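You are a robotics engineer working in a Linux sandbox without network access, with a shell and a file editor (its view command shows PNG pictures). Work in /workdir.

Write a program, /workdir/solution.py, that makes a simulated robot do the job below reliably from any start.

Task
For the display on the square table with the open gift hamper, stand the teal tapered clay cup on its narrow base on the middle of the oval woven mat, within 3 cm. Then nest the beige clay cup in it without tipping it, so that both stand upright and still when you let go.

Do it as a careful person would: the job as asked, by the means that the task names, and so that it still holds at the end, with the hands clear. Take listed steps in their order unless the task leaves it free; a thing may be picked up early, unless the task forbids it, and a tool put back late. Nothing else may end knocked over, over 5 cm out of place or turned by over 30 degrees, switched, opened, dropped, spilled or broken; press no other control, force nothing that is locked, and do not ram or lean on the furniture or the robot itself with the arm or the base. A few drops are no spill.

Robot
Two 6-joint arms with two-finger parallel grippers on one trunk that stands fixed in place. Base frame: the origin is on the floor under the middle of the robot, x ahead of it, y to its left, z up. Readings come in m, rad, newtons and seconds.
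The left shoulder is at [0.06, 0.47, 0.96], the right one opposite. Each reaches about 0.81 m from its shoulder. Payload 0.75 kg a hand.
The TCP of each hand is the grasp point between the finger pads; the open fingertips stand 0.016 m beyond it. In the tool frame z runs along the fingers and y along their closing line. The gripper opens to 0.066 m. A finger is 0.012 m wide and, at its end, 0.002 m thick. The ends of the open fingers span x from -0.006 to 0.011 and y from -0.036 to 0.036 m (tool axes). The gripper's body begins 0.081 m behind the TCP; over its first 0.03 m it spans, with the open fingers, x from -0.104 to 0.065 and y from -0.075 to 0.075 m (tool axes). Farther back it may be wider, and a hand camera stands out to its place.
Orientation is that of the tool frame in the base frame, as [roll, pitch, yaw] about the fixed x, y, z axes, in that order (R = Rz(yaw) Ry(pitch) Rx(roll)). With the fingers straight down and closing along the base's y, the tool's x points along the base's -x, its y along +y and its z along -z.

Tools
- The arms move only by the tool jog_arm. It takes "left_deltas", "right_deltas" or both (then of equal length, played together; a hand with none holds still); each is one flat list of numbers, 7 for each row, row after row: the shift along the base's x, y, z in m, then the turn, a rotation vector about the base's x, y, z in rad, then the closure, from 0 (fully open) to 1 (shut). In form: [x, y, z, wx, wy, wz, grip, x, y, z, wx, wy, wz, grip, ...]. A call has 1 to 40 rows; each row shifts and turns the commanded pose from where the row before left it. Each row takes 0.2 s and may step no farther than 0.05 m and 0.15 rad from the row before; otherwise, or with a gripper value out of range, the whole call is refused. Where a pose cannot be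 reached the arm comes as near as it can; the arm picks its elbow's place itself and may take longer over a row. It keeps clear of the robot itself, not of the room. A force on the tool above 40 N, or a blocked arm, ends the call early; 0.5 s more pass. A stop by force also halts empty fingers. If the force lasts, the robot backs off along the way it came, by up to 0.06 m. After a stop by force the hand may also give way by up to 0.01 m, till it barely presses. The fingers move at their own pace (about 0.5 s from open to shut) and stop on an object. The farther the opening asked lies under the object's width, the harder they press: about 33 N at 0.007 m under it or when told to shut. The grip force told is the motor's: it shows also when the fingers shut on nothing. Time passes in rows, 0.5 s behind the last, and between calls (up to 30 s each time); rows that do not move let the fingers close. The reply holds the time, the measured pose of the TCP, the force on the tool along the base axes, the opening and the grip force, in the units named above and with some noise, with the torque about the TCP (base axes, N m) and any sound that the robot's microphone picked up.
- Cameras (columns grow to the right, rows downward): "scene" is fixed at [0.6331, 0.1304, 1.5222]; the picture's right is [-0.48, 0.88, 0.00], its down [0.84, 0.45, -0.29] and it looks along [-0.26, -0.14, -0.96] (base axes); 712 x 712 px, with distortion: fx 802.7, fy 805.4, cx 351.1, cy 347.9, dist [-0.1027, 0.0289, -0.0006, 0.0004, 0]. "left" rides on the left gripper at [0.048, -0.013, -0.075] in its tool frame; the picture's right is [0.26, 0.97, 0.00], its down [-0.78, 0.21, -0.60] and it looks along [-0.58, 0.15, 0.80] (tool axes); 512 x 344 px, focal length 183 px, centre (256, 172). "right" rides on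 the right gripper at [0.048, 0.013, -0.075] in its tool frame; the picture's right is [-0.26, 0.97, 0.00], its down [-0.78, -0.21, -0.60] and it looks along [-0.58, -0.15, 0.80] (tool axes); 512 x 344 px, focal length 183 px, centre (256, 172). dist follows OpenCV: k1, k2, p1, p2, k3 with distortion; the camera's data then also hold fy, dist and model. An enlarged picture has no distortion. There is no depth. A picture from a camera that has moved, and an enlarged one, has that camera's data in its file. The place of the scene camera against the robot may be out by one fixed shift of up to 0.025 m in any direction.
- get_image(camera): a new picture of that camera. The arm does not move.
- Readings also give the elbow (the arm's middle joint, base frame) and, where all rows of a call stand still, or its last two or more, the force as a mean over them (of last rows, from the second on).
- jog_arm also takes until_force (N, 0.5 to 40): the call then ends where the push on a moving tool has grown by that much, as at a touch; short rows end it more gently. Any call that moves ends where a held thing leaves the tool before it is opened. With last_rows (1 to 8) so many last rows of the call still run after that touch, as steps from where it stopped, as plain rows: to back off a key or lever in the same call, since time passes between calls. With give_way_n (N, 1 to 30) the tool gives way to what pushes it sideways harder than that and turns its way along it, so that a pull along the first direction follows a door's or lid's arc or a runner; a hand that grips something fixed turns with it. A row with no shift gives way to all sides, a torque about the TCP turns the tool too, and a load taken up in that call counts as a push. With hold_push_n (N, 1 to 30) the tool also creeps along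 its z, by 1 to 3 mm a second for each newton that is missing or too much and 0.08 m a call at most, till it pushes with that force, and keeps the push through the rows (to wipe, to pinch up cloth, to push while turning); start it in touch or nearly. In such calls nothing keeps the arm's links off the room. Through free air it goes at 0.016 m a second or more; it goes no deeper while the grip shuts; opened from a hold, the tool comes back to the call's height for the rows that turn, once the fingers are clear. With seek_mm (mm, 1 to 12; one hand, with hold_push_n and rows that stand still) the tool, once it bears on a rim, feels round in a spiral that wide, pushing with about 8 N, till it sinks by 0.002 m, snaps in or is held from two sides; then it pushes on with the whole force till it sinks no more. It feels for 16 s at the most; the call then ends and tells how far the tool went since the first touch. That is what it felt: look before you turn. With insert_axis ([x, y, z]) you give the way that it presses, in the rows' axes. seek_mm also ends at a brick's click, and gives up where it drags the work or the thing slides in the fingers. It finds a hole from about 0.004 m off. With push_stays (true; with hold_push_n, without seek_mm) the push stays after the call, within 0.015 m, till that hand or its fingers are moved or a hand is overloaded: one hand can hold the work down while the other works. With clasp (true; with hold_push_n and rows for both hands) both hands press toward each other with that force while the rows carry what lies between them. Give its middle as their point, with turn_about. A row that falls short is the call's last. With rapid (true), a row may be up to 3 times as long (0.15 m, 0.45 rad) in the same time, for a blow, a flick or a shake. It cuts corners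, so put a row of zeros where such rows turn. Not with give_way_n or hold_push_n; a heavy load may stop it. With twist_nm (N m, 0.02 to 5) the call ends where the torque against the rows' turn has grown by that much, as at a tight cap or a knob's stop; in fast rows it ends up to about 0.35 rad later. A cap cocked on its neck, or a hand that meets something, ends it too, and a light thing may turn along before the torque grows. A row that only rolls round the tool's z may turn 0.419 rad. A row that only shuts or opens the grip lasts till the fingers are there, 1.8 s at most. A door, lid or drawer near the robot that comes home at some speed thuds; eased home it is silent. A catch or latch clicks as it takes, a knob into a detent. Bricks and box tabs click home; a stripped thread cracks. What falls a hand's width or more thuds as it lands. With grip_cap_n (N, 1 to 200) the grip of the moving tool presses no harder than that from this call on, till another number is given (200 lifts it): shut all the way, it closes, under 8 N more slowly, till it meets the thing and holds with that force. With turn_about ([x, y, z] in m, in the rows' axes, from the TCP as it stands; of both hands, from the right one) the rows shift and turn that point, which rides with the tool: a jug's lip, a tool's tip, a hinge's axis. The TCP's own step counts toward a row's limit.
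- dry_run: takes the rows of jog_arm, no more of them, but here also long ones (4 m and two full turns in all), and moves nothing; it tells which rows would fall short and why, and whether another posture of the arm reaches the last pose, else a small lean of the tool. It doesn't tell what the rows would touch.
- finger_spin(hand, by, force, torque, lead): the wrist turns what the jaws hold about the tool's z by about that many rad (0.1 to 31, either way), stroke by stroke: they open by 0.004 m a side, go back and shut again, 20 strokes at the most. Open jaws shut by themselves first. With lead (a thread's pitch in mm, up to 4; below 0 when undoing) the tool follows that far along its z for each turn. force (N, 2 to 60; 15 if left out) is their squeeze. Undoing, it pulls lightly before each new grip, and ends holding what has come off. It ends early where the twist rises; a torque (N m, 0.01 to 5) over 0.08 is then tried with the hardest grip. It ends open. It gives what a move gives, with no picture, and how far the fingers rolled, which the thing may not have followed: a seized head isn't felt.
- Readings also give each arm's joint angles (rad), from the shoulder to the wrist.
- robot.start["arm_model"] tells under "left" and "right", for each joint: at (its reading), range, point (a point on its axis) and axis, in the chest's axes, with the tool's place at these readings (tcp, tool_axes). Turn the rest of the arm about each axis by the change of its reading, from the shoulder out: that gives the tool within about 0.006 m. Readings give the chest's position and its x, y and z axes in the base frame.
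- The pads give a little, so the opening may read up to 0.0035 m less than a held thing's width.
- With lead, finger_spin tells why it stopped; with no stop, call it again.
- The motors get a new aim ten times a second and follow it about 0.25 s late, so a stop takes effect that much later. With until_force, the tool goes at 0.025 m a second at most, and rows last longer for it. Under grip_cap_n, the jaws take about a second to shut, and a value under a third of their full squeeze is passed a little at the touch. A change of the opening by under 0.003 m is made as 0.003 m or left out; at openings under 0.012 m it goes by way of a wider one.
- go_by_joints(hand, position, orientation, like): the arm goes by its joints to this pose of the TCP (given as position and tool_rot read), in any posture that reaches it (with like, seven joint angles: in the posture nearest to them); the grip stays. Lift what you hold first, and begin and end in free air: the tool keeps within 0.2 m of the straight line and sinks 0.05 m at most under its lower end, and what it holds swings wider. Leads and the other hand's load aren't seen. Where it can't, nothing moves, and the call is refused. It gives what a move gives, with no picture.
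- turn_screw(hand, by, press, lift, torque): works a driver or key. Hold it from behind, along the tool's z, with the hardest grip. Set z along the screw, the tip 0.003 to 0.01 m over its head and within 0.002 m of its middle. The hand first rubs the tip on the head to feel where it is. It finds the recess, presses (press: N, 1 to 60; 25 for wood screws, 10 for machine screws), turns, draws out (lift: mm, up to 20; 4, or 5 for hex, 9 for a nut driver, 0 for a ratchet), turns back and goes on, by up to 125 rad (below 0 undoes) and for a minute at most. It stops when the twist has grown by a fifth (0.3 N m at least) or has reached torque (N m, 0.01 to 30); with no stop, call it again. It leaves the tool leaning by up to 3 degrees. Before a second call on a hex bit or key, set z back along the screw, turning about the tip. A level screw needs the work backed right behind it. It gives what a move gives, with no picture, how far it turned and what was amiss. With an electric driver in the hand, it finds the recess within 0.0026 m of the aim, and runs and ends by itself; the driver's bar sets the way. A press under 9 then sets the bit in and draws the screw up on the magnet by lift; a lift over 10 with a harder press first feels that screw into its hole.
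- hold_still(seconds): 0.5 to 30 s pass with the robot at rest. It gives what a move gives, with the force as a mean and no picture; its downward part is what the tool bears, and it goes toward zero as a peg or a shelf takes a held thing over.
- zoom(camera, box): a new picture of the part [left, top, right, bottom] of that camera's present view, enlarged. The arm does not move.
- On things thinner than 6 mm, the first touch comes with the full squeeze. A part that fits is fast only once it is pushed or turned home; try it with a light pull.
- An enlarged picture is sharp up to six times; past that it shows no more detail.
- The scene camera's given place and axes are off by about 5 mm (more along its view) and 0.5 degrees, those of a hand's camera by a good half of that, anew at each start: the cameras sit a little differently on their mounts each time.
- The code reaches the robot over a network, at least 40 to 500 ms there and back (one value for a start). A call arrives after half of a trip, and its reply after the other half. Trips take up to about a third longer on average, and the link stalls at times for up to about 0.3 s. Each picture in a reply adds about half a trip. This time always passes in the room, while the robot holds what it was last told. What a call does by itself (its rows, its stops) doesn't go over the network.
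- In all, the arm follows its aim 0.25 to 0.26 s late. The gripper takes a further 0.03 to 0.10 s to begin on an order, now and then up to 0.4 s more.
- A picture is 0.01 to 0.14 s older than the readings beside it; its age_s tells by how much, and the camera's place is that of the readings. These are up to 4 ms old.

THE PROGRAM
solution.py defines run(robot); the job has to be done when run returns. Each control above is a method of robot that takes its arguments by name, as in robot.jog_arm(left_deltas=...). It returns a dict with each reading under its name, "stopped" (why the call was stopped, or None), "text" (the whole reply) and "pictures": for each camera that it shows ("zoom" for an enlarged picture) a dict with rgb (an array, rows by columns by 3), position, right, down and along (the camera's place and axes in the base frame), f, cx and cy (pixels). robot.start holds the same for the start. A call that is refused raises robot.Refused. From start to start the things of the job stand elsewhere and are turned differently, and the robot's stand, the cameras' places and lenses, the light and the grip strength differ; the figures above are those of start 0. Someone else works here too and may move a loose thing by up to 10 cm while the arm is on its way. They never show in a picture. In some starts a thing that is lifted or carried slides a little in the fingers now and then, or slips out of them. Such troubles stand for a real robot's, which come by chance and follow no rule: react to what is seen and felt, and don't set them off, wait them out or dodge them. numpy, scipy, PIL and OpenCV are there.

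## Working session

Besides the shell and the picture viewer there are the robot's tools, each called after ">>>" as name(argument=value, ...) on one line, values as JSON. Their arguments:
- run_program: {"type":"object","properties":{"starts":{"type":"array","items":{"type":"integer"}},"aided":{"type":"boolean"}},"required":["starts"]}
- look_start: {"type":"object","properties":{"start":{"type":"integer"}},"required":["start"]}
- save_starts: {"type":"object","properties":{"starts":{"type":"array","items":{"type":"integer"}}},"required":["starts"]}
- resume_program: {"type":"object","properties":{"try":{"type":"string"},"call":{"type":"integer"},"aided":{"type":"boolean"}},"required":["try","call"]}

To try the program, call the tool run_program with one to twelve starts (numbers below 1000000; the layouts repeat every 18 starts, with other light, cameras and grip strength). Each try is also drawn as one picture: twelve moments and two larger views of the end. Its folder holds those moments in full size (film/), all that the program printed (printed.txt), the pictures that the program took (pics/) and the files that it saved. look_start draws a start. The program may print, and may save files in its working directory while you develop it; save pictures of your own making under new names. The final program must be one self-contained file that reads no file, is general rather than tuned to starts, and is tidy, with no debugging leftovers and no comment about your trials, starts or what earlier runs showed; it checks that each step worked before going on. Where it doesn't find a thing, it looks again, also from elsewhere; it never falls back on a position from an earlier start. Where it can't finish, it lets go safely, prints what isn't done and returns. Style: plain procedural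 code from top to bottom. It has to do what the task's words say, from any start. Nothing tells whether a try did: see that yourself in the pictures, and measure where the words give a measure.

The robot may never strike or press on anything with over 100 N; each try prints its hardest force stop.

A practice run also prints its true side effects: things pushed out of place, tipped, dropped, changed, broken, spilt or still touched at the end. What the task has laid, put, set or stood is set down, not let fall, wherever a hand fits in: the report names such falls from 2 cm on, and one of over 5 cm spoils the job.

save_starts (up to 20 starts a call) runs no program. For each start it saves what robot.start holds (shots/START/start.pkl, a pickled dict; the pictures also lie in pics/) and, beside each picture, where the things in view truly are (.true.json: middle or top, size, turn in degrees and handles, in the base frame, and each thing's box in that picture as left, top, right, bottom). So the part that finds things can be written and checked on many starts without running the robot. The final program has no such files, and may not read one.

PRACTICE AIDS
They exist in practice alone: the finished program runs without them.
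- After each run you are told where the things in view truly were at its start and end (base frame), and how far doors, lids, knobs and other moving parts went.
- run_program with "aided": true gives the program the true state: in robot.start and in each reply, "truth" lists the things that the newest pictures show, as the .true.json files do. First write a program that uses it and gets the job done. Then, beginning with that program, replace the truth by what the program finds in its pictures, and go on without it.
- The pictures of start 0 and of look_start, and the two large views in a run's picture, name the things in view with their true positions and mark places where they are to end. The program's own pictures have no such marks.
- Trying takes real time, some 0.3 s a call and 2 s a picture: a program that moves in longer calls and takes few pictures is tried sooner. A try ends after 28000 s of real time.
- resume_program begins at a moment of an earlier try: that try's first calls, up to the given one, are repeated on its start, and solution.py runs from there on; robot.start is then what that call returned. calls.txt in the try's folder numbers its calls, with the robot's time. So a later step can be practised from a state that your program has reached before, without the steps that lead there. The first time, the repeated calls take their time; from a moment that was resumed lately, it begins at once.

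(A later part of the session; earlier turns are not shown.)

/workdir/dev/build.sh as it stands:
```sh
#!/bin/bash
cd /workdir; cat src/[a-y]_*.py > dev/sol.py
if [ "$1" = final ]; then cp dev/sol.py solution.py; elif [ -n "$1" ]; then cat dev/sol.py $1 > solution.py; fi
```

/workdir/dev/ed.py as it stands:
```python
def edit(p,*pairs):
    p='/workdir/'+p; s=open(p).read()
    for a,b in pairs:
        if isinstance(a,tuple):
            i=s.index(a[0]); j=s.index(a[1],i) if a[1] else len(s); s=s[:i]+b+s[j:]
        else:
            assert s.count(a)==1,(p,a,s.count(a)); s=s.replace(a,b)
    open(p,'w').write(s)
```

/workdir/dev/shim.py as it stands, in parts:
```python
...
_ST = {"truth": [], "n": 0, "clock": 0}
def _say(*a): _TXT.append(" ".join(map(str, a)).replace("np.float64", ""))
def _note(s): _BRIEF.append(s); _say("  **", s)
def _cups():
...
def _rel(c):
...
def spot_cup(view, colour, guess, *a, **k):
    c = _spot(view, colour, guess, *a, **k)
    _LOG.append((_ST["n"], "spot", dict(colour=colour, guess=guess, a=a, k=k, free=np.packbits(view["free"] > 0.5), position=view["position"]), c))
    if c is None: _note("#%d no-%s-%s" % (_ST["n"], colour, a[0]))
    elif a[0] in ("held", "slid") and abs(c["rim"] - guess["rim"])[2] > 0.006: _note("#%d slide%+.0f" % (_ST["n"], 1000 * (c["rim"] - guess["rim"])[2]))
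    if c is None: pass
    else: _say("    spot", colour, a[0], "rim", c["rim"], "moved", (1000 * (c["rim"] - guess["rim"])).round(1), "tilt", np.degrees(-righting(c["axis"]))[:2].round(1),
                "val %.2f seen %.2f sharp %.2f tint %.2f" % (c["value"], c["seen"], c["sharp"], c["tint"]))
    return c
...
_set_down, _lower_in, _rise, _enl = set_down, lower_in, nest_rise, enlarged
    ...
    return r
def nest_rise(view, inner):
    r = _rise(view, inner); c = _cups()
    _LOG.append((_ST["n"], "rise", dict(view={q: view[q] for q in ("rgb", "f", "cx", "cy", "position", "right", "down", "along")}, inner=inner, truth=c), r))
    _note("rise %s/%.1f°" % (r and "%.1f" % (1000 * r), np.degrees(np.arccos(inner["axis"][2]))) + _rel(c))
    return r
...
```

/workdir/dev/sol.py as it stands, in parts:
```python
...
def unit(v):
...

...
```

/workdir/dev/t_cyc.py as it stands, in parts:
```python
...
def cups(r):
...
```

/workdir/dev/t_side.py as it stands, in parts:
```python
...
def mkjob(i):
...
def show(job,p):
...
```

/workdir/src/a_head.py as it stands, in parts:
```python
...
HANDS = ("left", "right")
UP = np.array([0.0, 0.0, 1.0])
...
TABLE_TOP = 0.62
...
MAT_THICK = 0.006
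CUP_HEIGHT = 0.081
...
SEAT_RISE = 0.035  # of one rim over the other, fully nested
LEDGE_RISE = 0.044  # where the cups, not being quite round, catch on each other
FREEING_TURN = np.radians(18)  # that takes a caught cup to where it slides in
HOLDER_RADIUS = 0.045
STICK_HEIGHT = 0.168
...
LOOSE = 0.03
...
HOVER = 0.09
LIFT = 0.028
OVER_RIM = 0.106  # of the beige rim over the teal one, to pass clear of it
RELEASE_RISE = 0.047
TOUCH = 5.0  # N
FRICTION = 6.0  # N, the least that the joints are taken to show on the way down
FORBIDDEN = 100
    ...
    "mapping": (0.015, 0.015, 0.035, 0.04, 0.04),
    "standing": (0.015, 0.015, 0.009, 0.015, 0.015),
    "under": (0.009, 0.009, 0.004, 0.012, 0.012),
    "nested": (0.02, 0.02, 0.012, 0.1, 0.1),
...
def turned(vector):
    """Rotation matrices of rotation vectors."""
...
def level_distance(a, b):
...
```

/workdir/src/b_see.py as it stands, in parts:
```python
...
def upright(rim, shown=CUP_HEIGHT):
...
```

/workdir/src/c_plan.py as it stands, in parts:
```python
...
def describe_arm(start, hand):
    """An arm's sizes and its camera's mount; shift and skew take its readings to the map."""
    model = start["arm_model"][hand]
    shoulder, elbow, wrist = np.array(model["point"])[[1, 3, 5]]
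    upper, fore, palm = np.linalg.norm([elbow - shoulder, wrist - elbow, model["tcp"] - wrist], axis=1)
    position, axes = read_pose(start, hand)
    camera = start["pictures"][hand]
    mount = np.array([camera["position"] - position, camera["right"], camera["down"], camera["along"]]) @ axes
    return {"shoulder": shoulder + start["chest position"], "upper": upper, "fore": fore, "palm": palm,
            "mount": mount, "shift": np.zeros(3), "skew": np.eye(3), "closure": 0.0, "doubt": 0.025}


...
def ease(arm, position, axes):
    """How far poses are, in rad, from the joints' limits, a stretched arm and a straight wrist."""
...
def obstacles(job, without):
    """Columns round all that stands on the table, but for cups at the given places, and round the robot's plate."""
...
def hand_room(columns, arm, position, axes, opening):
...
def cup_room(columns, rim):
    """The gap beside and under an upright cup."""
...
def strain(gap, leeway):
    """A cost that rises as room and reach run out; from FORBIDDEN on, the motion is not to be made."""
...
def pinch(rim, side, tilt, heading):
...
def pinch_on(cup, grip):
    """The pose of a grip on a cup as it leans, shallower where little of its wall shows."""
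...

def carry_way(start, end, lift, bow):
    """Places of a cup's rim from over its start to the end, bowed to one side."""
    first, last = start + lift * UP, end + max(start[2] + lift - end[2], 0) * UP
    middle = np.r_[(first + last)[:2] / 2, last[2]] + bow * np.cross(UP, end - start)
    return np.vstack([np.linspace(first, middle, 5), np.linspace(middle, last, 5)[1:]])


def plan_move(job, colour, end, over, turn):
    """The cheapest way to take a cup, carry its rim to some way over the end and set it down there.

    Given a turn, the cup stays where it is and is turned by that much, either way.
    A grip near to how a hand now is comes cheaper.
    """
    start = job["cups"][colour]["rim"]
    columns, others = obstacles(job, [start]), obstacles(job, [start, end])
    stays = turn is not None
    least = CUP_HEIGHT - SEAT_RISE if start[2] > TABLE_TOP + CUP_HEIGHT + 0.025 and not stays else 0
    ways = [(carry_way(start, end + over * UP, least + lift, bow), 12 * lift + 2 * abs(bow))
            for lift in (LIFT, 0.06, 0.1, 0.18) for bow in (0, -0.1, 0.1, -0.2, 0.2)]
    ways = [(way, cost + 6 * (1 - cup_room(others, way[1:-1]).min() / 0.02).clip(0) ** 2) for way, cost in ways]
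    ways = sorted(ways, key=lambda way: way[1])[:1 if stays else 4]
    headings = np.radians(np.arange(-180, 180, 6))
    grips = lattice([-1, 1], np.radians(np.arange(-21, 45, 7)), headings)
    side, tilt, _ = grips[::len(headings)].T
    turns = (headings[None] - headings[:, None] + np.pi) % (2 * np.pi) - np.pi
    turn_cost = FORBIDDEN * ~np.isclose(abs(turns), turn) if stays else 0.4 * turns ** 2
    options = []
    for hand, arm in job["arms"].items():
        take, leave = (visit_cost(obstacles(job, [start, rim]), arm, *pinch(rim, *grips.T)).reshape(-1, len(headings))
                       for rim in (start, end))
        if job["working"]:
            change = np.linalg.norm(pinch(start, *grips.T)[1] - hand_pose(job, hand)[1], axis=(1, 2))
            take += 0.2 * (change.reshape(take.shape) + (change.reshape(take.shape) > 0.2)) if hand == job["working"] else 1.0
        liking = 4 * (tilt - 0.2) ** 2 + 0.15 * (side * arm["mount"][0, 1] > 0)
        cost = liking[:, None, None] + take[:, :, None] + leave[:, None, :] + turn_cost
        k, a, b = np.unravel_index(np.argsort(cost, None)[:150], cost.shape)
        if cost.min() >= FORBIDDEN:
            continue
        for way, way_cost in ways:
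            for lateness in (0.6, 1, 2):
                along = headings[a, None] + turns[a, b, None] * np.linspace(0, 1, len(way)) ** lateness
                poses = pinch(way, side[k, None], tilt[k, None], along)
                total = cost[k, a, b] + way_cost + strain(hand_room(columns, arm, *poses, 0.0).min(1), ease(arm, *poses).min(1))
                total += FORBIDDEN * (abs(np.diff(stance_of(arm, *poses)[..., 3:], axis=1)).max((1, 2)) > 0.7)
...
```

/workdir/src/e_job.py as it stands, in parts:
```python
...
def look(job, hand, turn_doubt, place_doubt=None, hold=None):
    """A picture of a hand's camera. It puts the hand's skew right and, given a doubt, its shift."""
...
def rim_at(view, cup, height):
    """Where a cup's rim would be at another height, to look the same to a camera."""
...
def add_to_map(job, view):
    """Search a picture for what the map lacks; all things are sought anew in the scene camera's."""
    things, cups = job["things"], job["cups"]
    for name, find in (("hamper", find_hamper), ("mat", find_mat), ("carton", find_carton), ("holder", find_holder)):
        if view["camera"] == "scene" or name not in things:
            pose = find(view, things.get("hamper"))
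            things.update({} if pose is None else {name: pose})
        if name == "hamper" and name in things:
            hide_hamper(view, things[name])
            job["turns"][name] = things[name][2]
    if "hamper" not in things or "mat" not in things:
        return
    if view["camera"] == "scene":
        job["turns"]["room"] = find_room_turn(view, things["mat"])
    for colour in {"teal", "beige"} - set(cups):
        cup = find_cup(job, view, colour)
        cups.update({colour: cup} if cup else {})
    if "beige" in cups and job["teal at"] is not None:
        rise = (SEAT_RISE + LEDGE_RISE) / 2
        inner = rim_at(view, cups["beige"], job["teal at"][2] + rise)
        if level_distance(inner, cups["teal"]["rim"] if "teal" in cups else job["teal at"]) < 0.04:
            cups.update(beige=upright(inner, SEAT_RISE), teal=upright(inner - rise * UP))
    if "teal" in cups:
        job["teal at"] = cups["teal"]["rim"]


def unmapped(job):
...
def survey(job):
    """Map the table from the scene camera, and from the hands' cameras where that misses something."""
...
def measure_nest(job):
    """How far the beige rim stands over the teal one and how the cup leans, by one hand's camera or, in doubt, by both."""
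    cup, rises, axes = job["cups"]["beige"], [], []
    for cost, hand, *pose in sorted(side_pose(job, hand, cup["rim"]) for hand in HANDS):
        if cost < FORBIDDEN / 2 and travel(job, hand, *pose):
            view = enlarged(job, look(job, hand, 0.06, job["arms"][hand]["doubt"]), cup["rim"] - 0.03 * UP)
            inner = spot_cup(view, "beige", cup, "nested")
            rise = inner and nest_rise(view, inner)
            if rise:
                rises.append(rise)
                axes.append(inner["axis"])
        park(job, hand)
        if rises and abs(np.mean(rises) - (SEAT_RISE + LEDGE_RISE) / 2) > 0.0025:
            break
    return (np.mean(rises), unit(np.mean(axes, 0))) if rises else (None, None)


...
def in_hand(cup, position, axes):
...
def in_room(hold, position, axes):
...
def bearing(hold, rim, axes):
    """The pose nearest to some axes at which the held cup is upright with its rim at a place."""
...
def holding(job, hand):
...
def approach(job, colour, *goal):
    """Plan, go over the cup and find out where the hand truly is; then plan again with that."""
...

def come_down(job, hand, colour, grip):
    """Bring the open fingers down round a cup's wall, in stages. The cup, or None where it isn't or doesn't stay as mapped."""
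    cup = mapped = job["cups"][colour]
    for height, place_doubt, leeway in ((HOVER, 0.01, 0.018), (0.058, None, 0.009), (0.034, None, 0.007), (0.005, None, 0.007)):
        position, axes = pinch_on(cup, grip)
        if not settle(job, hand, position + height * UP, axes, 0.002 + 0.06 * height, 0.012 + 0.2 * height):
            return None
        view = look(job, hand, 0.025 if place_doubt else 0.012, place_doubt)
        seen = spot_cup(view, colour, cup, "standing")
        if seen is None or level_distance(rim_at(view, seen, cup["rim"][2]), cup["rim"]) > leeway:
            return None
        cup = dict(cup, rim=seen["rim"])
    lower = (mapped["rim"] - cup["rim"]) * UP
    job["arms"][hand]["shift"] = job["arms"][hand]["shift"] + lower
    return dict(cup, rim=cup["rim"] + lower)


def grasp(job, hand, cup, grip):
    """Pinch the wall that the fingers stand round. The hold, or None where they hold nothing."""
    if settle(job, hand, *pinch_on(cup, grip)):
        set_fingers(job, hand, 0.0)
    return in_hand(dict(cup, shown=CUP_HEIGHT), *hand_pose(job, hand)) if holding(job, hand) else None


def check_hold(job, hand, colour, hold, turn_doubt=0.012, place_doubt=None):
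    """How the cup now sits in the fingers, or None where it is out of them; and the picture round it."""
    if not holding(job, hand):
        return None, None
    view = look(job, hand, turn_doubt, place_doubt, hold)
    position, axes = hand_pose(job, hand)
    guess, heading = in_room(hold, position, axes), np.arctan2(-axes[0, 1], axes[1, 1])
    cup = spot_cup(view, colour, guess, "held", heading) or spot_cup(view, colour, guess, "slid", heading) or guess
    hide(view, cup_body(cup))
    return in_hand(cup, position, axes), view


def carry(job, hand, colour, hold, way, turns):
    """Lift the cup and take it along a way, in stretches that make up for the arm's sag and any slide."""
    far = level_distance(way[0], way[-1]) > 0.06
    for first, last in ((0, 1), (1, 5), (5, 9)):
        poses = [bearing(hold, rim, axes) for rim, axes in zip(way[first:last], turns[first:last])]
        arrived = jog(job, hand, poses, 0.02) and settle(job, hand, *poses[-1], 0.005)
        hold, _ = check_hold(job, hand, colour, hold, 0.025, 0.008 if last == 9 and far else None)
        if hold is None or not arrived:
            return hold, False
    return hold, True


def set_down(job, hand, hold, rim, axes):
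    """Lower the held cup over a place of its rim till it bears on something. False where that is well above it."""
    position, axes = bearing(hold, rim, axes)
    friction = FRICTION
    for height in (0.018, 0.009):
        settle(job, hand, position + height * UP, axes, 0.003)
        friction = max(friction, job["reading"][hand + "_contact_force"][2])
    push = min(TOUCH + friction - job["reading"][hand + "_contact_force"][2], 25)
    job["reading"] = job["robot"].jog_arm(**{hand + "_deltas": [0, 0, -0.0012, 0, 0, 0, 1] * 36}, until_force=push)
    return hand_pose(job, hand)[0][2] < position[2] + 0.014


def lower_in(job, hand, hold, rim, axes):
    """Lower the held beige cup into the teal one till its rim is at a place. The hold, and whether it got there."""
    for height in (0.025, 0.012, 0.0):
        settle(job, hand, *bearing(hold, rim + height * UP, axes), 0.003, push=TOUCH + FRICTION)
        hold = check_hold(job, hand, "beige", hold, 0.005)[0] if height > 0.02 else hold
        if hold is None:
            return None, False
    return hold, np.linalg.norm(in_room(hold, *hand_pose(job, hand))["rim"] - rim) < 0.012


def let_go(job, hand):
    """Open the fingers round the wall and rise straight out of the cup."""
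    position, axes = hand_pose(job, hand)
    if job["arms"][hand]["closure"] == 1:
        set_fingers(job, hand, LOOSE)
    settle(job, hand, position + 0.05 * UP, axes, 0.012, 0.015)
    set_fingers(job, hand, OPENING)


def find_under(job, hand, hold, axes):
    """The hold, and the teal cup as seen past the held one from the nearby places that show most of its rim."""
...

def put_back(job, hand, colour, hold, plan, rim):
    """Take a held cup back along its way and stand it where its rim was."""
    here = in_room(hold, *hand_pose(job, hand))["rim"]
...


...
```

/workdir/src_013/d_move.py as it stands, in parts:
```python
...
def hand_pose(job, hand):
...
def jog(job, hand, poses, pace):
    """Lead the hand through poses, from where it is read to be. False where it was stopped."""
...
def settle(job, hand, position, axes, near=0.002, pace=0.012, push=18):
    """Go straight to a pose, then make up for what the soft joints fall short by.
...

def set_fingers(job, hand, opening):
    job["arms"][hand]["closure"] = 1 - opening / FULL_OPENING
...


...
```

```bash
cd /workdir; cp -r src src_014; cat > dev/p1.py <<'EOF'
from ed import edit
edit('src/a_head.py',
 ("FREEING_TURN = np.radians(18)  # that takes a caught cup to where it slides in\n", "CAUGHT_RISE = (SEAT_RISE + LEDGE_RISE) / 2\nCUP_SIDES = 10  # so many times in a full turn does one cup fit the other\n"),
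 ("RELEASE_RISE = 0.047\n", "TURNING_RISE = 0.064\nRELEASE_RISE = 0.047\nBESIDE = 0.1  # how near to its goal a cup is carried low\n"),
 ('''    "standing": (0.015, 0.015, 0.009, 0.015, 0.015),
''','''    "standing": (0.015, 0.015, 0.009, 0.08, 0.08),
    "near": (0.006, 0.006, 0.005, 0.02, 0.02),
    "released": (0.004, 0.004, 0.009, 0.06, 0.06),
'''))
edit('src/c_plan.py',
 (("def carry_way","    headings = np.radians"),'''def carry_way(start, end, lift, bow):
    """Places of a cup's rim from over its start to the end, bowed to one side and low for as long as may be."""
    first, last = start + lift * UP, end + max(start[2] + lift - end[2], 0) * UP
    middle = (end + (start - end) * BESIDE / max(level_distance(start, end), BESIDE) + bow * np.cross(UP, end - start))[:2]
    return np.vstack([np.linspace(first, [*middle, first[2]], 5), np.linspace([*middle, last[2]], last, 4)])


def plan_move(job, colour, end, over):
    """The cheapest way to take a cup, carry its rim to some way over the end and set it down there.

    A grip near to how a hand now is comes cheaper, one near to a failed one dearer.
    """
    start = job["cups"][colour]["rim"]
    columns, others = obstacles(job, [start]), obstacles(job, [start, end])
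    leaves_nest = start[2] > TABLE_TOP + CUP_HEIGHT + 0.025 and level_distance(start, end) > 0.02
    ways = [(carry_way(start, end + over * UP, leaves_nest * (CUP_HEIGHT - SEAT_RISE) + lift, bow), 12 * lift + 2 * abs(bow))
            for lift in (LIFT, 0.06, 0.1, 0.18) for bow in (0, -0.1, 0.1, -0.2, 0.2)]
    ways = [(way, cost + 6 * (1 - cup_room(others, way[1:-1]).min() / 0.02).clip(0) ** 2) for way, cost in ways]
    ways = sorted(ways, key=lambda way: way[1])[:4]
'''),
 ('''    turn_cost = FORBIDDEN * ~np.isclose(abs(turns), turn) if stays else 0.4 * turns ** 2
''','''    grip_axes = pinch(start, *grips.T)[1].reshape(-1, len(headings), 3, 3)
'''),
 (('''        if job["working"]:''','''        liking ='''),'''        if job["working"]:
            change = np.linalg.norm(grip_axes - hand_pose(job, hand)[1], axis=(2, 3))
            take += 0.2 * (change + (change > 0.2)) if hand == job["working"] else 1.0
        for axes in arm["failed"]:
            take += 0.6 * (np.linalg.norm(grip_axes - axes, axis=(2, 3)) < 0.5)
'''),
 ("leave[:, None, :] + turn_cost","leave[:, None, :] + 0.4 * turns ** 2"),
 ('"closure": 0.0, "doubt": 0.025}','"closure": 0.0, "doubt": 0.025, "failed": []}'))
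edit('src/d_move.py',
 ("def set_fingers(",'''def creep(job, hand, position, axes):
    """Rise or sink to a pose in short steps, so that the joints' slack can't throw the hand aside. False where it is blocked."""
    way = np.sign(position[2] - hand_pose(job, hand)[0][2])
    for _ in range(25):
        height = hand_pose(job, hand)[0][2]
        rest = way * (position[2] - height)
        if rest < 0.001:
            return True
        blocked = not -4 * FRICTION < job["reading"][hand + "_contact_force"][2] < TOUCH + FRICTION
        if blocked or not jog(job, hand, [(np.r_[position[:2], height + way * min(rest, 0.004)], axes)], 0.012):
            break
    return False


def set_fingers('''))
edit('src/e_job.py',
 ('''        rise = (SEAT_RISE + LEDGE_RISE) / 2
        inner = rim_at(view, cups["beige"], job["teal at"][2] + rise)
''','''        inner = rim_at(view, cups["beige"], job["teal at"][2] + CAUGHT_RISE)
'''),
 ("teal=upright(inner - rise * UP))","teal=upright(inner - CAUGHT_RISE * UP))"),
 ("abs(np.mean(rises) - (SEAT_RISE + LEDGE_RISE) / 2)","abs(np.mean(rises) - CAUGHT_RISE)"),
 (("def come_down","def check_hold"),'''def come_down(job, hand, colour, grip):
    """Bring the open fingers down round a cup's wall, in stages. The cup, or None where it isn't or doesn't stay as mapped."""
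    cup = mapped = job["cups"][colour]
    for height, leeway in ((HOVER, 0.018), (0.058, 0.009), (0.034, 0.007), (0.005, 0.007)):
        position, axes = pinch_on(cup, grip)
        if not settle(job, hand, position + height * UP, axes, 0.002 + 0.06 * height, 0.012 + 0.2 * height):
            return None
        view = look(job, hand, 0.025, 0.01) if height == HOVER else look(job, hand, 0.012)
        seen = spot_cup(view, colour, cup, "standing" if height > 0.05 else "near")
        if seen is None or level_distance(rim_at(view, seen, cup["rim"][2]), cup["rim"]) > leeway:
            return None
        cup = dict(cup, rim=seen["rim"], axis=seen["axis"] if seen["axis"][2] < np.cos(0.08) else UP)
    lower = (mapped["rim"] - cup["rim"]) * UP
    job["arms"][hand]["shift"] = job["arms"][hand]["shift"] + lower
    return dict(cup, rim=cup["rim"] + lower)


def grasp(job, hand, cup, position, axes):
    """Pinch, at a pose, the wall that the fingers stand round. The hold, or None where they hold nothing."""
    if settle(job, hand, position, axes):
        set_fingers(job, hand, 0.0)
    return in_hand(dict(cup, shown=CUP_HEIGHT), *hand_pose(job, hand)) if holding(job, hand) else None


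'''),
 (("def carry(","def set_down"),'''def carry(job, hand, colour, hold, way, turns):
    """Take the cup along a way, in stretches that make up for the arm's sag and any slide. The hold, and whether it got there.

    A cup that has slid to the fingertips is not taken higher.
    """
    far = level_distance(way[0], way[-1]) > 0.06
    for first, last in ((0, 1), (1, 5), (5, 6), (6, 9)):
        if first == 5 and way[5, 2] > way[4, 2] + LIFT and hold["rim"] @ hold["axis"] < -0.002:
            return hold, False
        poses = [bearing(hold, rim, axes) for rim, axes in zip(way[first:last], turns[first:last])]
        arrived = jog(job, hand, poses, 0.02) and settle(job, hand, *poses[-1], 0.005)
        hold, _ = check_hold(job, hand, colour, hold, 0.025, 0.008 if last == 9 and far else None)
        if hold is None or not arrived:
            return hold, False
    return hold, True


'''),
 (("def lower_in","def let_go"),''),
 (("def put_back",None),'''def lower_in(job, hand, hold, teal, axes):
    """Lower the held beige cup into the teal one, whose rim is at a place. The hold, and whether it went in."""
    settle(job, hand, *bearing(hold, teal + TURNING_RISE * UP, axes), 0.003, push=TOUCH + FRICTION)
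    hold, _ = check_hold(job, hand, "beige", hold, 0.005)
    if hold is None:
        return None, False
    creep(job, hand, *bearing(hold, teal + RELEASE_RISE * UP, axes))
    return hold, np.linalg.norm(in_room(hold, *hand_pose(job, hand))["rim"] - teal - RELEASE_RISE * UP) < 0.012


def release(job, hand, hold):
    """Open the fingers a little. The cup as it then rests in the teal one, or None where that doesn't show."""
    held = in_room(hold, *hand_pose(job, hand))
    set_fingers(job, hand, LOOSE)
    guess = dict(held, rim=held["rim"] - (RELEASE_RISE - CAUGHT_RISE) * UP, shown=SEAT_RISE)
    return spot_cup(look(job, hand, 0.005), "beige", guess, "released")


def fresh_turn(job, hand, hold, teal, axes, tried):
    """The turn of the held cup about the teal one's axis that is least like those tried and that the hand has room for."""
    arm, turns = job["arms"][hand], np.radians(np.arange(-27, 28, 3))
    all_axes = turned(turns[:, None] * UP) @ axes
    positions = teal + RELEASE_RISE * UP - all_axes @ hold["rim"]
    gap = hand_room(obstacles(job, [teal]), arm, positions, all_axes, LOOSE)
    likeness = np.cos(CUP_SIDES * (turns[:, None] - tried)).max(1)
    return turns[np.argmin(strain(gap, ease(arm, positions, all_axes)) + 4 * likeness + abs(turns - tried[-1]))]


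def free_caught(job, hand, cup, hold, height):
    """Take the beige cup again as it was held, ease it up, turn it and let it slide in, till it is seated.

    The open fingers stand round its wall; the teal rim is at the height.
    """
    axes, tried = hand_pose(job, hand)[1], [0.0]
    while cup and len(tried) < 6:
        teal = np.r_[(cup["rim"] - CAUGHT_RISE * cup["axis"])[:2], height]
        now = hand_pose(job, hand)[1]
        hold = grasp(job, hand, cup, cup["rim"] - now @ hold["rim"], now)
        if hold is None or not creep(job, hand, *bearing(hold, teal + TURNING_RISE * UP, now)):
            return
        tried.append(fresh_turn(job, hand, hold, teal, axes, tried))
        hold, _ = lower_in(job, hand, hold, teal, turned(tried[-1] * UP) @ axes)
        cup = hold and release(job, hand, hold)
        if cup and cup["rim"][2] < height + CAUGHT_RISE:
            return


def put_back(job, hand, colour, hold, plan):
    """Take a held cup back along its way and stand it where it was."""
    here = in_room(hold, *hand_pose(job, hand))["rim"]
    steps = np.linspace(np.argmin(np.linalg.norm(plan["way"] - here, axis=1)), 0, 9).round().astype(int)
    way = np.vstack([[*here[:2], plan["way"][steps[0], 2]], plan["way"][steps[1:]]])
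    hold, _ = carry(job, hand, colour, hold, way, plan["axes"][steps])
    if hold:
        set_down(job, hand, hold, plan["start"], plan["axes"][0])


def fetch(job, colour, plan):
    """Take a cup and carry it along its way. The hold, and whether it got there."""
    hand, mapped = plan["hand"], job["cups"][colour]["rim"]
    cup = come_down(job, hand, colour, plan["grip"])
    hold = cup and grasp(job, hand, cup, *pinch_on(cup, plan["grip"]))
    if hold is None:
        job["arms"][hand]["failed"].append(pinch(mapped, *plan["grip"])[1])
        return None, False
    del job["cups"][colour]
    plan["start"] = cup["rim"]
    plan["way"] += (cup["rim"] - mapped) * (1 - level_distance(plan["way"], mapped)[:, None] / 0.08).clip(0)
    if cup["shown"] < CUP_HEIGHT:
        creep(job, hand, *bearing(hold, cup["rim"] + LIFT * UP, plan["axes"][0]))
    return carry(job, hand, colour, hold, plan["way"], plan["axes"])


# ---------------------------------------------------------------- the job

def stand_cup(job, colour, end):
    """Stand a cup with its rim at a place; failing that, put it back."""
    plan = approach(job, colour, end, LIFT)
    if plan:
        hold, arrived = fetch(job, colour, plan)
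        if hold and not (arrived and set_down(job, plan["hand"], hold, end, plan["axes"][-1])):
            put_back(job, plan["hand"], colour, hold, plan)
        let_go(job, plan["hand"])


def nest_cup(job):
    """Nest the beige cup in the teal one; failing that, put it back."""
    plan = approach(job, "beige", job["cups"]["teal"]["rim"] + RELEASE_RISE * UP, OVER_RIM - RELEASE_RISE)
    if plan is None:
        return
    hand, axes = plan["hand"], plan["axes"][-1]
    hold, arrived = fetch(job, "beige", plan)
    if arrived:
        hold, teal = find_under(job, hand, hold, axes)
        arrived = teal and settle(job, hand, *bearing(hold, teal["rim"] + OVER_RIM * UP, axes), 0.003)
    if arrived:
        hold, arrived = lower_in(job, hand, hold, teal["rim"], axes)
    if arrived:
        cup = release(job, hand, hold)
        if cup and cup["rim"][2] > teal["rim"][2] + CAUGHT_RISE:
            free_caught(job, hand, cup, hold, teal["rim"][2])
    elif hold:
        put_back(job, hand, "beige", hold, plan)
    let_go(job, hand)


def reseat_cup(job):
    """Go back to a nested cup that is caught or leans, and let it slide in anew."""
    plan = approach(job, "beige", job["cups"]["beige"]["rim"], LIFT)
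    if plan:
        cup = come_down(job, plan["hand"], "beige", plan["grip"])
        if cup:
            free_caught(job, plan["hand"], cup, in_hand(cup, *pinch_on(cup, plan["grip"])), job["cups"]["teal"]["rim"][2])
        let_go(job, plan["hand"])


def work(job):
    """Look at the table and do the next thing that it lacks, till it is right. Tells what isn't done."""
    lacking, aside, misses, reseats = None, None, 0, 0
    for _ in range(16):
        survey(job)
        if unmapped(job):
            lacking, misses = "not found: " + ", ".join(unmapped(job)), misses + 1
            if misses > 2:
                break
            continue
        teal, beige = job["cups"]["teal"]["rim"], job["cups"]["beige"]["rim"]
        middle = np.r_[job["things"]["mat"][:2], TABLE_TOP + MAT_THICK + CUP_HEIGHT]
        nested = level_distance(teal, beige) < 0.01
        aside = beige if aside is None else aside
        if level_distance(teal, middle) > (0.026 if nested else 0.014):
            lacking = "the teal cup is not on the middle of the mat"
            if nested or level_distance(beige, middle) < 0.09:
                stand_cup(job, "beige", aside)
            else:
                stand_cup(job, "teal", middle)
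        elif not nested:
            lacking = "the beige cup is not nested in the teal one"
            nest_cup(job)
        else:
            rise, axis = measure_nest(job)
            if rise is None:
                return "the cups are nested, but it could not be seen how deep"
            if rise < CAUGHT_RISE and axis[2] > np.cos(np.radians(7)):
                return None
            lacking = "the beige cup is in the teal one, but " + ("leans" if rise < CAUGHT_RISE else "is not fully seated")
            if reseats == 2:
                break
            reseats += 1
            job["cups"]["beige"] = dict(upright(teal + rise * UP, SEAT_RISE), axis=axis)
            reseat_cup(job)
    return lacking


def run(robot):
    job = {"robot": robot, "reading": robot.start, "things": {}, "cups": {}, "turns": {}, "teal at": None,
           "working": None, "arms": {hand: describe_arm(robot.start, hand) for hand in HANDS}}
    lacking = work(job)
    print("Not done: " + lacking if lacking else "Done: the cups stand nested on the middle of the mat.")
'''))
edit('dev/shim.py',
 ('''    if c is None: _note("#%d no-%s-%s" % (_ST["n"], colour, a[0]))''','''    if c is None: (_say if a[0] in ("mapping", "held") else _note)("#%d no-%s-%s" % (_ST["n"], colour, a[0]))'''),
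 (("def lower_in","def nest_rise"),'''def lower_in(job, hand, hold, teal, axes):
    r = _lower_in(job, hand, hold, teal, axes)
    high = 1000 * (in_room(r[0] or hold, *hand_pose(job, hand))["rim"] - teal)[2]
    job["robot"].get_image(camera=hand); c = _cups(); _ST["teal"] = teal
    _say("    LOWERED aim", teal, "high %.1f" % high); _note("in%.0f" % high + _rel(c))
    return r
_release = release
def release(job, hand, hold):
    r = _release(job, hand, hold)
    _note("rel%s" % (r and "%.0f" % (1000 * (r["rim"] - _ST["teal"])[2])) + _rel(_cups()))
    return r
'''))
EOF
cd dev; python p1.py && bash build.sh dev/shim.py && cd .. && python -c "import solution" && cat dev/t_side.py
```

```text
from common import *
import sol as S, time
np.set_printoptions(suppress=True,precision=2,linewidth=200)
def mkjob(i):
    d,th=load(i); N=named(th); W=N['W']; y=np.radians(N['yaw'])
    job={'reading':d,'working':None,'arms':{h:S.describe_arm(d,h) for h in S.HANDS},'things':{'hamper':np.r_[W(.15,.19,0)[:2],y+np.radians(33)],'carton':np.r_[W(-.093,.247,0)[:2],y-np.radians(8)],'holder':np.r_[W(-.106,.027,0)[:2],0],'mat':np.r_[W(0,0,0)[:2],y]},
      'cups':{c:S.upright([*N[c]['centre'][:2],.701]) for c in('teal','beige')}}
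    return job,W
def show(job,p):
    if not p: return 'NONE'
    arm=job['arms'][p['hand']]; sl=[]
    for rim,ax in((p['way'][0]-[0,0,.028],p['axes'][0]),(np.r_[p['way'][-1][:2],.75],p['axes'][-1])):
        s=S.stance_of(arm,rim-ax[:,1]*p['grip'][0]*.034,ax); sl.append(1000*(.606-np.hypot(s[1],s[2]-.96)))
    return '%.1f %s %+.0f t%.0f h%.0f%+.0f sl %.0f/%.0f'%(p['cost'],p['hand'][0],p['grip'][0],*np.degrees(p['grip'][1:]),np.degrees(S.turn_between(p['axes'][0],p['axes'][-1])[2]),*sl)
if __name__=='__main__':
  for i in range(18):
    job,W=mkjob(i); m=W(0,0,.707); o=[show(job,S.plan_move(job,'teal',m,S.LIFT))]
    job['cups']['teal']=S.upright(m); o.append(show(job,S.plan_move(job,'beige',m+[0,0,.047],.054)))
    job['cups']['beige']=S.upright(m+[0,0,.045]); o.append(show(job,S.plan_move(job,'beige',m+[0,0,.047],S.LIFT)))
    for h in S.HANDS:
        c,_,p,a=S.side_pose(job,h,m+[0,0,.04]); cam=p+a@job['arms'][h]['mount'][0]-m-[0,0,.04]; o.append('%.1f %.0f@%.0f'%(c,1000*np.linalg.norm(cam),np.degrees(np.arccos(S.unit(cam)[2]))))
    print(i,' | '.join(o))
```

```bash
cd /workdir/dev; cat > p2.py <<'EOF'
from ed import edit
edit('src/e_job.py',
 (('''        teal = np.r_[(cup["rim"] - CAUGHT_RISE''','''        tried.append('''),'''        waist, now = cup["rim"] - CAUGHT_RISE * cup["axis"], hand_pose(job, hand)[1]
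        teal = np.r_[waist[:2], height]
        if not (pinch_at(job, hand, waist - now @ (hold["rim"] - CAUGHT_RISE * hold["axis"]), now)
                and creep(job, hand, *bearing(hold, teal + TURNING_RISE * UP, now))):
            return
'''),
 (("def grasp(","def check_hold"),'''def pinch_at(job, hand, position, axes):
    """Shut the fingers, at a pose, on the wall that they stand round. False where they hold nothing."""
    if settle(job, hand, position, axes):
        set_fingers(job, hand, 0.0)
    return holding(job, hand)


'''),
 ('''    hold = cup and grasp(job, hand, cup, *pinch_on(cup, plan["grip"]))
    if hold is None:
''','''    if cup is None or not pinch_at(job, hand, *pinch_on(cup, plan["grip"])):
'''),
 ('''    del job["cups"][colour]
''','''    hold = in_hand(dict(cup, shown=CUP_HEIGHT), *hand_pose(job, hand))
    del job["cups"][colour]
'''),
 ('''in_hand(cup, *pinch_on(cup, plan["grip"])), job["cups"]["teal"]["rim"][2])''','''hold, job["cups"]["teal"]["rim"][2])'''),
 ('''        if cup:
            free_caught(''','''        if cup:
            hold = in_hand(dict(cup, shown=CUP_HEIGHT), *pinch_on(cup, plan["grip"]))
            free_caught('''),
)
EOF
python p2.py && bash build.sh dev/shim.py && time python t_side.py
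```

```text
0 1.5 l -1 t21 h6-12 sl 85/90 | 7.3 r +1 t-14 h-66-6 sl 140/62 | 0.7 l +1 t28 h-96+0 sl 104/103 | -1.9 389@50 | -1.9 374@57
1 1.8 l +1 t28 h-66-30 sl 85/106 | 7.0 r -1 t35 h96-54 sl 157/44 | 0.6 l +1 t21 h-78+0 sl 98/98 | -1.8 390@51 | -1.7 416@61
2 0.9 l -1 t14 h6+6 sl 98/114 | 6.2 r -1 t-14 h150+42 sl 154/38 | 0.3 l +1 t14 h-120+0 sl 109/109 | -2.0 359@48 | -1.7 418@54
3 0.9 r -1 t21 h-60-30 sl 108/295 | 11.0 r +1 t14 h120+0 sl 298/274 | 0.3 r -1 t14 h-96+0 sl 292/292 | -0.7 742@68 | -1.7 264@46
4 2.2 l +1 t28 h-66-18 sl 82/78 | 3.4 r +1 t-7 h-78+6 sl 148/53 | 1.2 l +1 t21 h-84+0 sl 61/61 | -1.8 413@53 | -1.9 396@52
5 1.3 l +1 t28 h-78-12 sl 95/94 | 7.8 r -1 t14 h12+42 sl 102/45 | 0.9 l +1 t28 h-84+0 sl 96/96 | -1.9 399@51 | -1.9 396@51
6 1.5 l -1 t28 h-18-36 sl 240/332 | 2.7 l +1 t14 h-120+18 sl 215/374 | 0.3 l +1 t14 h150+0 sl 278/278 | -1.7 311@46 | -0.8 720@67
7 1.0 l -1 t14 h6+6 sl 98/114 | 7.1 r -1 t-14 h150+42 sl 137/39 | 0.3 l +1 t14 h-72+0 sl 110/110 | -2.0 359@48 | -1.7 417@54
8 2.0 l +1 t28 h-66-24 sl 91/93 | 4.3 r +1 t-7 h-66-6 sl 145/52 | 0.8 l +1 t28 h-84+0 sl 95/95 | -1.9 400@51 | -1.9 396@51
9 1.5 l +1 t28 h-66-24 sl 87/98 | 7.0 r -1 t-14 h138+54 sl 133/39 | 0.8 l +1 t28 h-90+0 sl 98/98 | -1.9 397@52 | -1.8 416@53
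10 1.3 l +1 t28 h-72-18 sl 97/98 | 9.0 r +1 t-14 h-66-6 sl 116/43 | 0.8 l +1 t28 h-90+0 sl 98/98 | -1.9 397@52 | -1.8 413@53
11 1.4 l +1 t28 h-66-24 sl 91/98 | 4.9 r -1 t28 h102-60 sl 165/55 | 0.8 l +1 t28 h-90+0 sl 98/98 | -1.9 397@52 | -1.8 413@53
12 1.1 l -1 t21 h18-12 sl 104/107 | 3.9 r +1 t-7 h-78+6 sl 167/47 | 0.4 l +1 t21 h-102+0 sl 110/110 | -1.9 347@54 | -1.9 373@55
13 0.9 l -1 t14 h6+6 sl 95/115 | 6.2 r -1 t28 h102-54 sl 178/43 | 0.3 l +1 t14 h-102+0 sl 116/116 | -2.0 358@47 | -1.7 425@54
14 0.6 l -1 t14 h12-6 sl 98/97 | 4.3 r -1 t-14 h156+36 sl 156/61 | 0.4 l +1 t14 h-96+0 sl 99/99 | -1.9 371@48 | -1.9 373@55
15 0.7 l -1 t14 h6-6 sl 104/91 | 3.8 r +1 t-7 h-78+6 sl 161/48 | 0.4 l +1 t21 h-90+0 sl 108/108 | -1.9 376@48 | -1.9 372@57
16 2.1 l +1 t28 h-60-30 sl 84/97 | 5.8 r -1 t28 h102-54 sl 157/46 | 0.8 l +1 t28 h-84+0 sl 100/100 | -1.9 398@52 | -1.7 427@54
17 2.1 l -1 t28 h6-18 sl 80/86 | 8.5 r -1 t28 h96-48 sl 125/37 | 1.1 l +1 t21 h-78+0 sl 69/69 | -1.8 413@54 | -1.7 436@56
real	1m3.222s
user	0m55.017s
sys	0m7.098s
```

```bash
cd /workdir/dev; cat > t_plan.py <<'EOF'
from t_side import *
for i in range(18):
    job,W=mkjob(i); m=W(0,0,.707); job['cups']['teal']=S.upright(m); t=time.time()
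    p=S.plan_move(job,'beige',m+[0,0,.047],.059,*([None] if len(sys.argv)>1 else []))
    print(i,show(job,p),(1000*(p['way'][:,2]-.701)).round(),'bow %.0f'%(1000*np.cross(S.unit(p['way'][-1]-p['way'][0])[:2],(p['way'][4]-p['way'][0])[:2])),'%.1fs'%(time.time()-t))
EOF
python t_plan.py 2>/dev/null; cat ../src_014/[a-y]_*.py > sol.py; python t_plan.py old 2>/dev/null; bash build.sh dev/shim.py
```

```text
0 7.3 r +1 t-14 h-66-6 sl 140/62 [ 60.  60.  60.  60.  60. 112. 112. 112. 112.] bow -0 1.0s
1 7.0 r -1 t35 h96-54 sl 157/44 [ 60.  60.  60.  60.  60. 112. 112. 112. 112.] bow -40 0.9s
2 6.2 r -1 t-14 h150+42 sl 154/38 [ 60.  60.  60.  60.  60. 112. 112. 112. 112.] bow -19 1.1s
3 11.0 r +1 t14 h120+0 sl 298/274 [ 60.  60.  60.  60.  60. 112. 112. 112. 112.] bow -19 1.0s
4 3.4 r +1 t-7 h-78+6 sl 148/53 [ 60.  60.  60.  60.  60. 112. 112. 112. 112.] bow -37 0.9s
5 7.8 r -1 t14 h12+42 sl 102/45 [ 60.  60.  60.  60.  60. 112. 112. 112. 112.] bow 0 1.0s
6 2.7 l +1 t14 h-120+18 sl 215/374 [ 60.  60.  60.  60.  60. 112. 112. 112. 112.] bow -18 1.1s
7 7.1 r -1 t-14 h150+42 sl 137/39 [ 60.  60.  60.  60.  60. 112. 112. 112. 112.] bow 0 0.9s
8 4.3 r +1 t-7 h-66-6 sl 145/52 [ 60.  60.  60.  60.  60. 112. 112. 112. 112.] bow -18 0.9s
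9 7.0 r -1 t-14 h138+54 sl 133/39 [ 60.  60.  60.  60.  60. 112. 112. 112. 112.] bow -0 1.0s
10 9.0 r +1 t-14 h-66-6 sl 116/43 [ 60.  60.  60.  60.  60. 112. 112. 112. 112.] bow 0 0.9s
11 4.9 r -1 t28 h102-60 sl 165/55 [ 60.  60.  60.  60.  60. 112. 112. 112. 112.] bow -38 1.0s
12 3.9 r +1 t-7 h-78+6 sl 167/47 [ 60.  60.  60.  60.  60. 112. 112. 112. 112.] bow -37 0.9s
13 6.2 r -1 t28 h102-54 sl 178/43 [ 60.  60.  60.  60.  60. 112. 112. 112. 112.] bow -39 0.9s
14 4.3 r -1 t-14 h156+36 sl 156/61 [ 60.  60.  60.  60.  60. 112. 112. 112. 112.] bow 0 0.9s
15 3.8 r +1 t-7 h-78+6 sl 161/48 [ 60.  60.  60.  60.  60. 112. 112. 112. 112.] bow -37 0.9s
16 5.8 r -1 t28 h102-54 sl 157/46 [ 60.  60.  60.  60.  60. 112. 112. 112. 112.] bow -40 1.0s
17 8.5 r -1 t28 h96-48 sl 125/37 [ 60.  60.  60.  60.  60. 112. 112. 112. 112.] bow -36 0.9s
0 2.9 r +1 t-7 h-78+6 sl 136/50 [ 28.  49.  70.  91. 112. 112. 112. 112. 112.] bow -17 1.1s
1 4.7 r -1 t35 h84-42 sl 167/44 [ 28.  49.  70.  91. 112. 112. 112. 112. 112.] bow -38 1.0s
2 5.5 r -1 t-14 h150+42 sl 151/38 [ 28.  49.  70.  91. 112. 112. 112. 112. 112.] bow -18 0.9s
3 10.8 r +1 t14 h120+0 sl 293/274 [ 28.  49.  70.  91. 112. 112. 112. 112. 112.] bow -0 0.9s
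4 2.8 r +1 t-7 h-84+12 sl 145/53 [ 28.  49.  70.  91. 112. 112. 112. 112. 112.] bow -35 0.9s
5 2.8 r +1 t-7 h-78+6 sl 134/52 [ 28.  49.  70.  91. 112. 112. 112. 112. 112.] bow -17 1.0s
6 2.3 l +1 t-7 h-30+6 sl 170/343 [ 28.  49.  70.  91. 112. 112. 112. 112. 112.] bow -34 1.0s
7 6.1 r +1 t-14 h-114+42 sl 135/39 [ 28.  49.  70.  91. 112. 112. 112. 112. 112.] bow -17 0.9s
8 3.0 r +1 t-7 h-78+6 sl 144/52 [ 28.  49.  70.  91. 112. 112. 112. 112. 112.] bow -17 1.0s
9 4.3 r -1 t28 h0+42 sl 115/51 [ 60.  73.  86.  99. 112. 112. 112. 112. 112.] bow -0 0.9s
10 4.9 r -1 t21 h84-36 sl 138/41 [ 28.  49.  70.  91. 112. 112. 112. 112. 112.] bow -17 1.0s
11 3.3 r -1 t28 h90-48 sl 174/55 [ 28.  49.  70.  91. 112. 112. 112. 112. 112.] bow -36 1.0s
12 3.2 r +1 t-7 h-78+6 sl 163/47 [ 28.  49.  70.  91. 112. 112. 112. 112. 112.] bow -36 1.0s
13 4.9 r -1 t35 h90-48 sl 193/54 [ 28.  49.  70.  91. 112. 112. 112. 112. 112.] bow -37 1.0s
14 3.3 r -1 t21 h108-60 sl 154/54 [ 28.  49.  70.  91. 112. 112. 112. 112. 112.] bow -32 1.1s
15 3.2 r +1 t-7 h-78+6 sl 157/48 [ 28.  49.  70.  91. 112. 112. 112. 112. 112.] bow -35 1.0s
16 4.2 r -1 t35 h84-42 sl 180/58 [ 28.  49.  70.  91. 112. 112. 112. 112. 112.] bow -38 0.9s
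17 4.8 r -1 t35 h78-36 sl 147/50 [ 28.  49.  70.  91. 112. 112. 112. 112. 112.] bow -34 1.0s
```

```bash
cd /workdir/dev; cat > p3.py <<'EOF'
from ed import edit
edit('src/a_head.py',("BESIDE = 0.1  # how near to its goal a cup is carried low\n",""))
edit('src/c_plan.py',(("def carry_way","def plan_move"),'''def carry_way(start, end, lift, bow):
    """Places of a cup's rim from over its start to the end, bowed to one side."""
    first, last = start + lift * UP, end + max(start[2] + lift - end[2], 0) * UP
    middle = np.r_[(first + last)[:2] / 2, last[2]] + bow * np.cross(UP, end - start)
    return np.vstack([np.linspace(first, middle, 5), np.linspace(middle, last, 5)[1:]])


'''))
edit('src/e_job.py',(('''    """Take the cup along a way''','''        poses = [bearing'''),'''    """Take the cup along a way, in stretches that make up for the arm's sag and any slide. The hold, and whether it got there."""
    far = level_distance(way[0], way[-1]) > 0.06
    for first, last in ((0, 1), (1, 5), (5, 9)):
'''))
EOF
python p3.py && bash build.sh dev/shim.py
```

```text
(no output)
```

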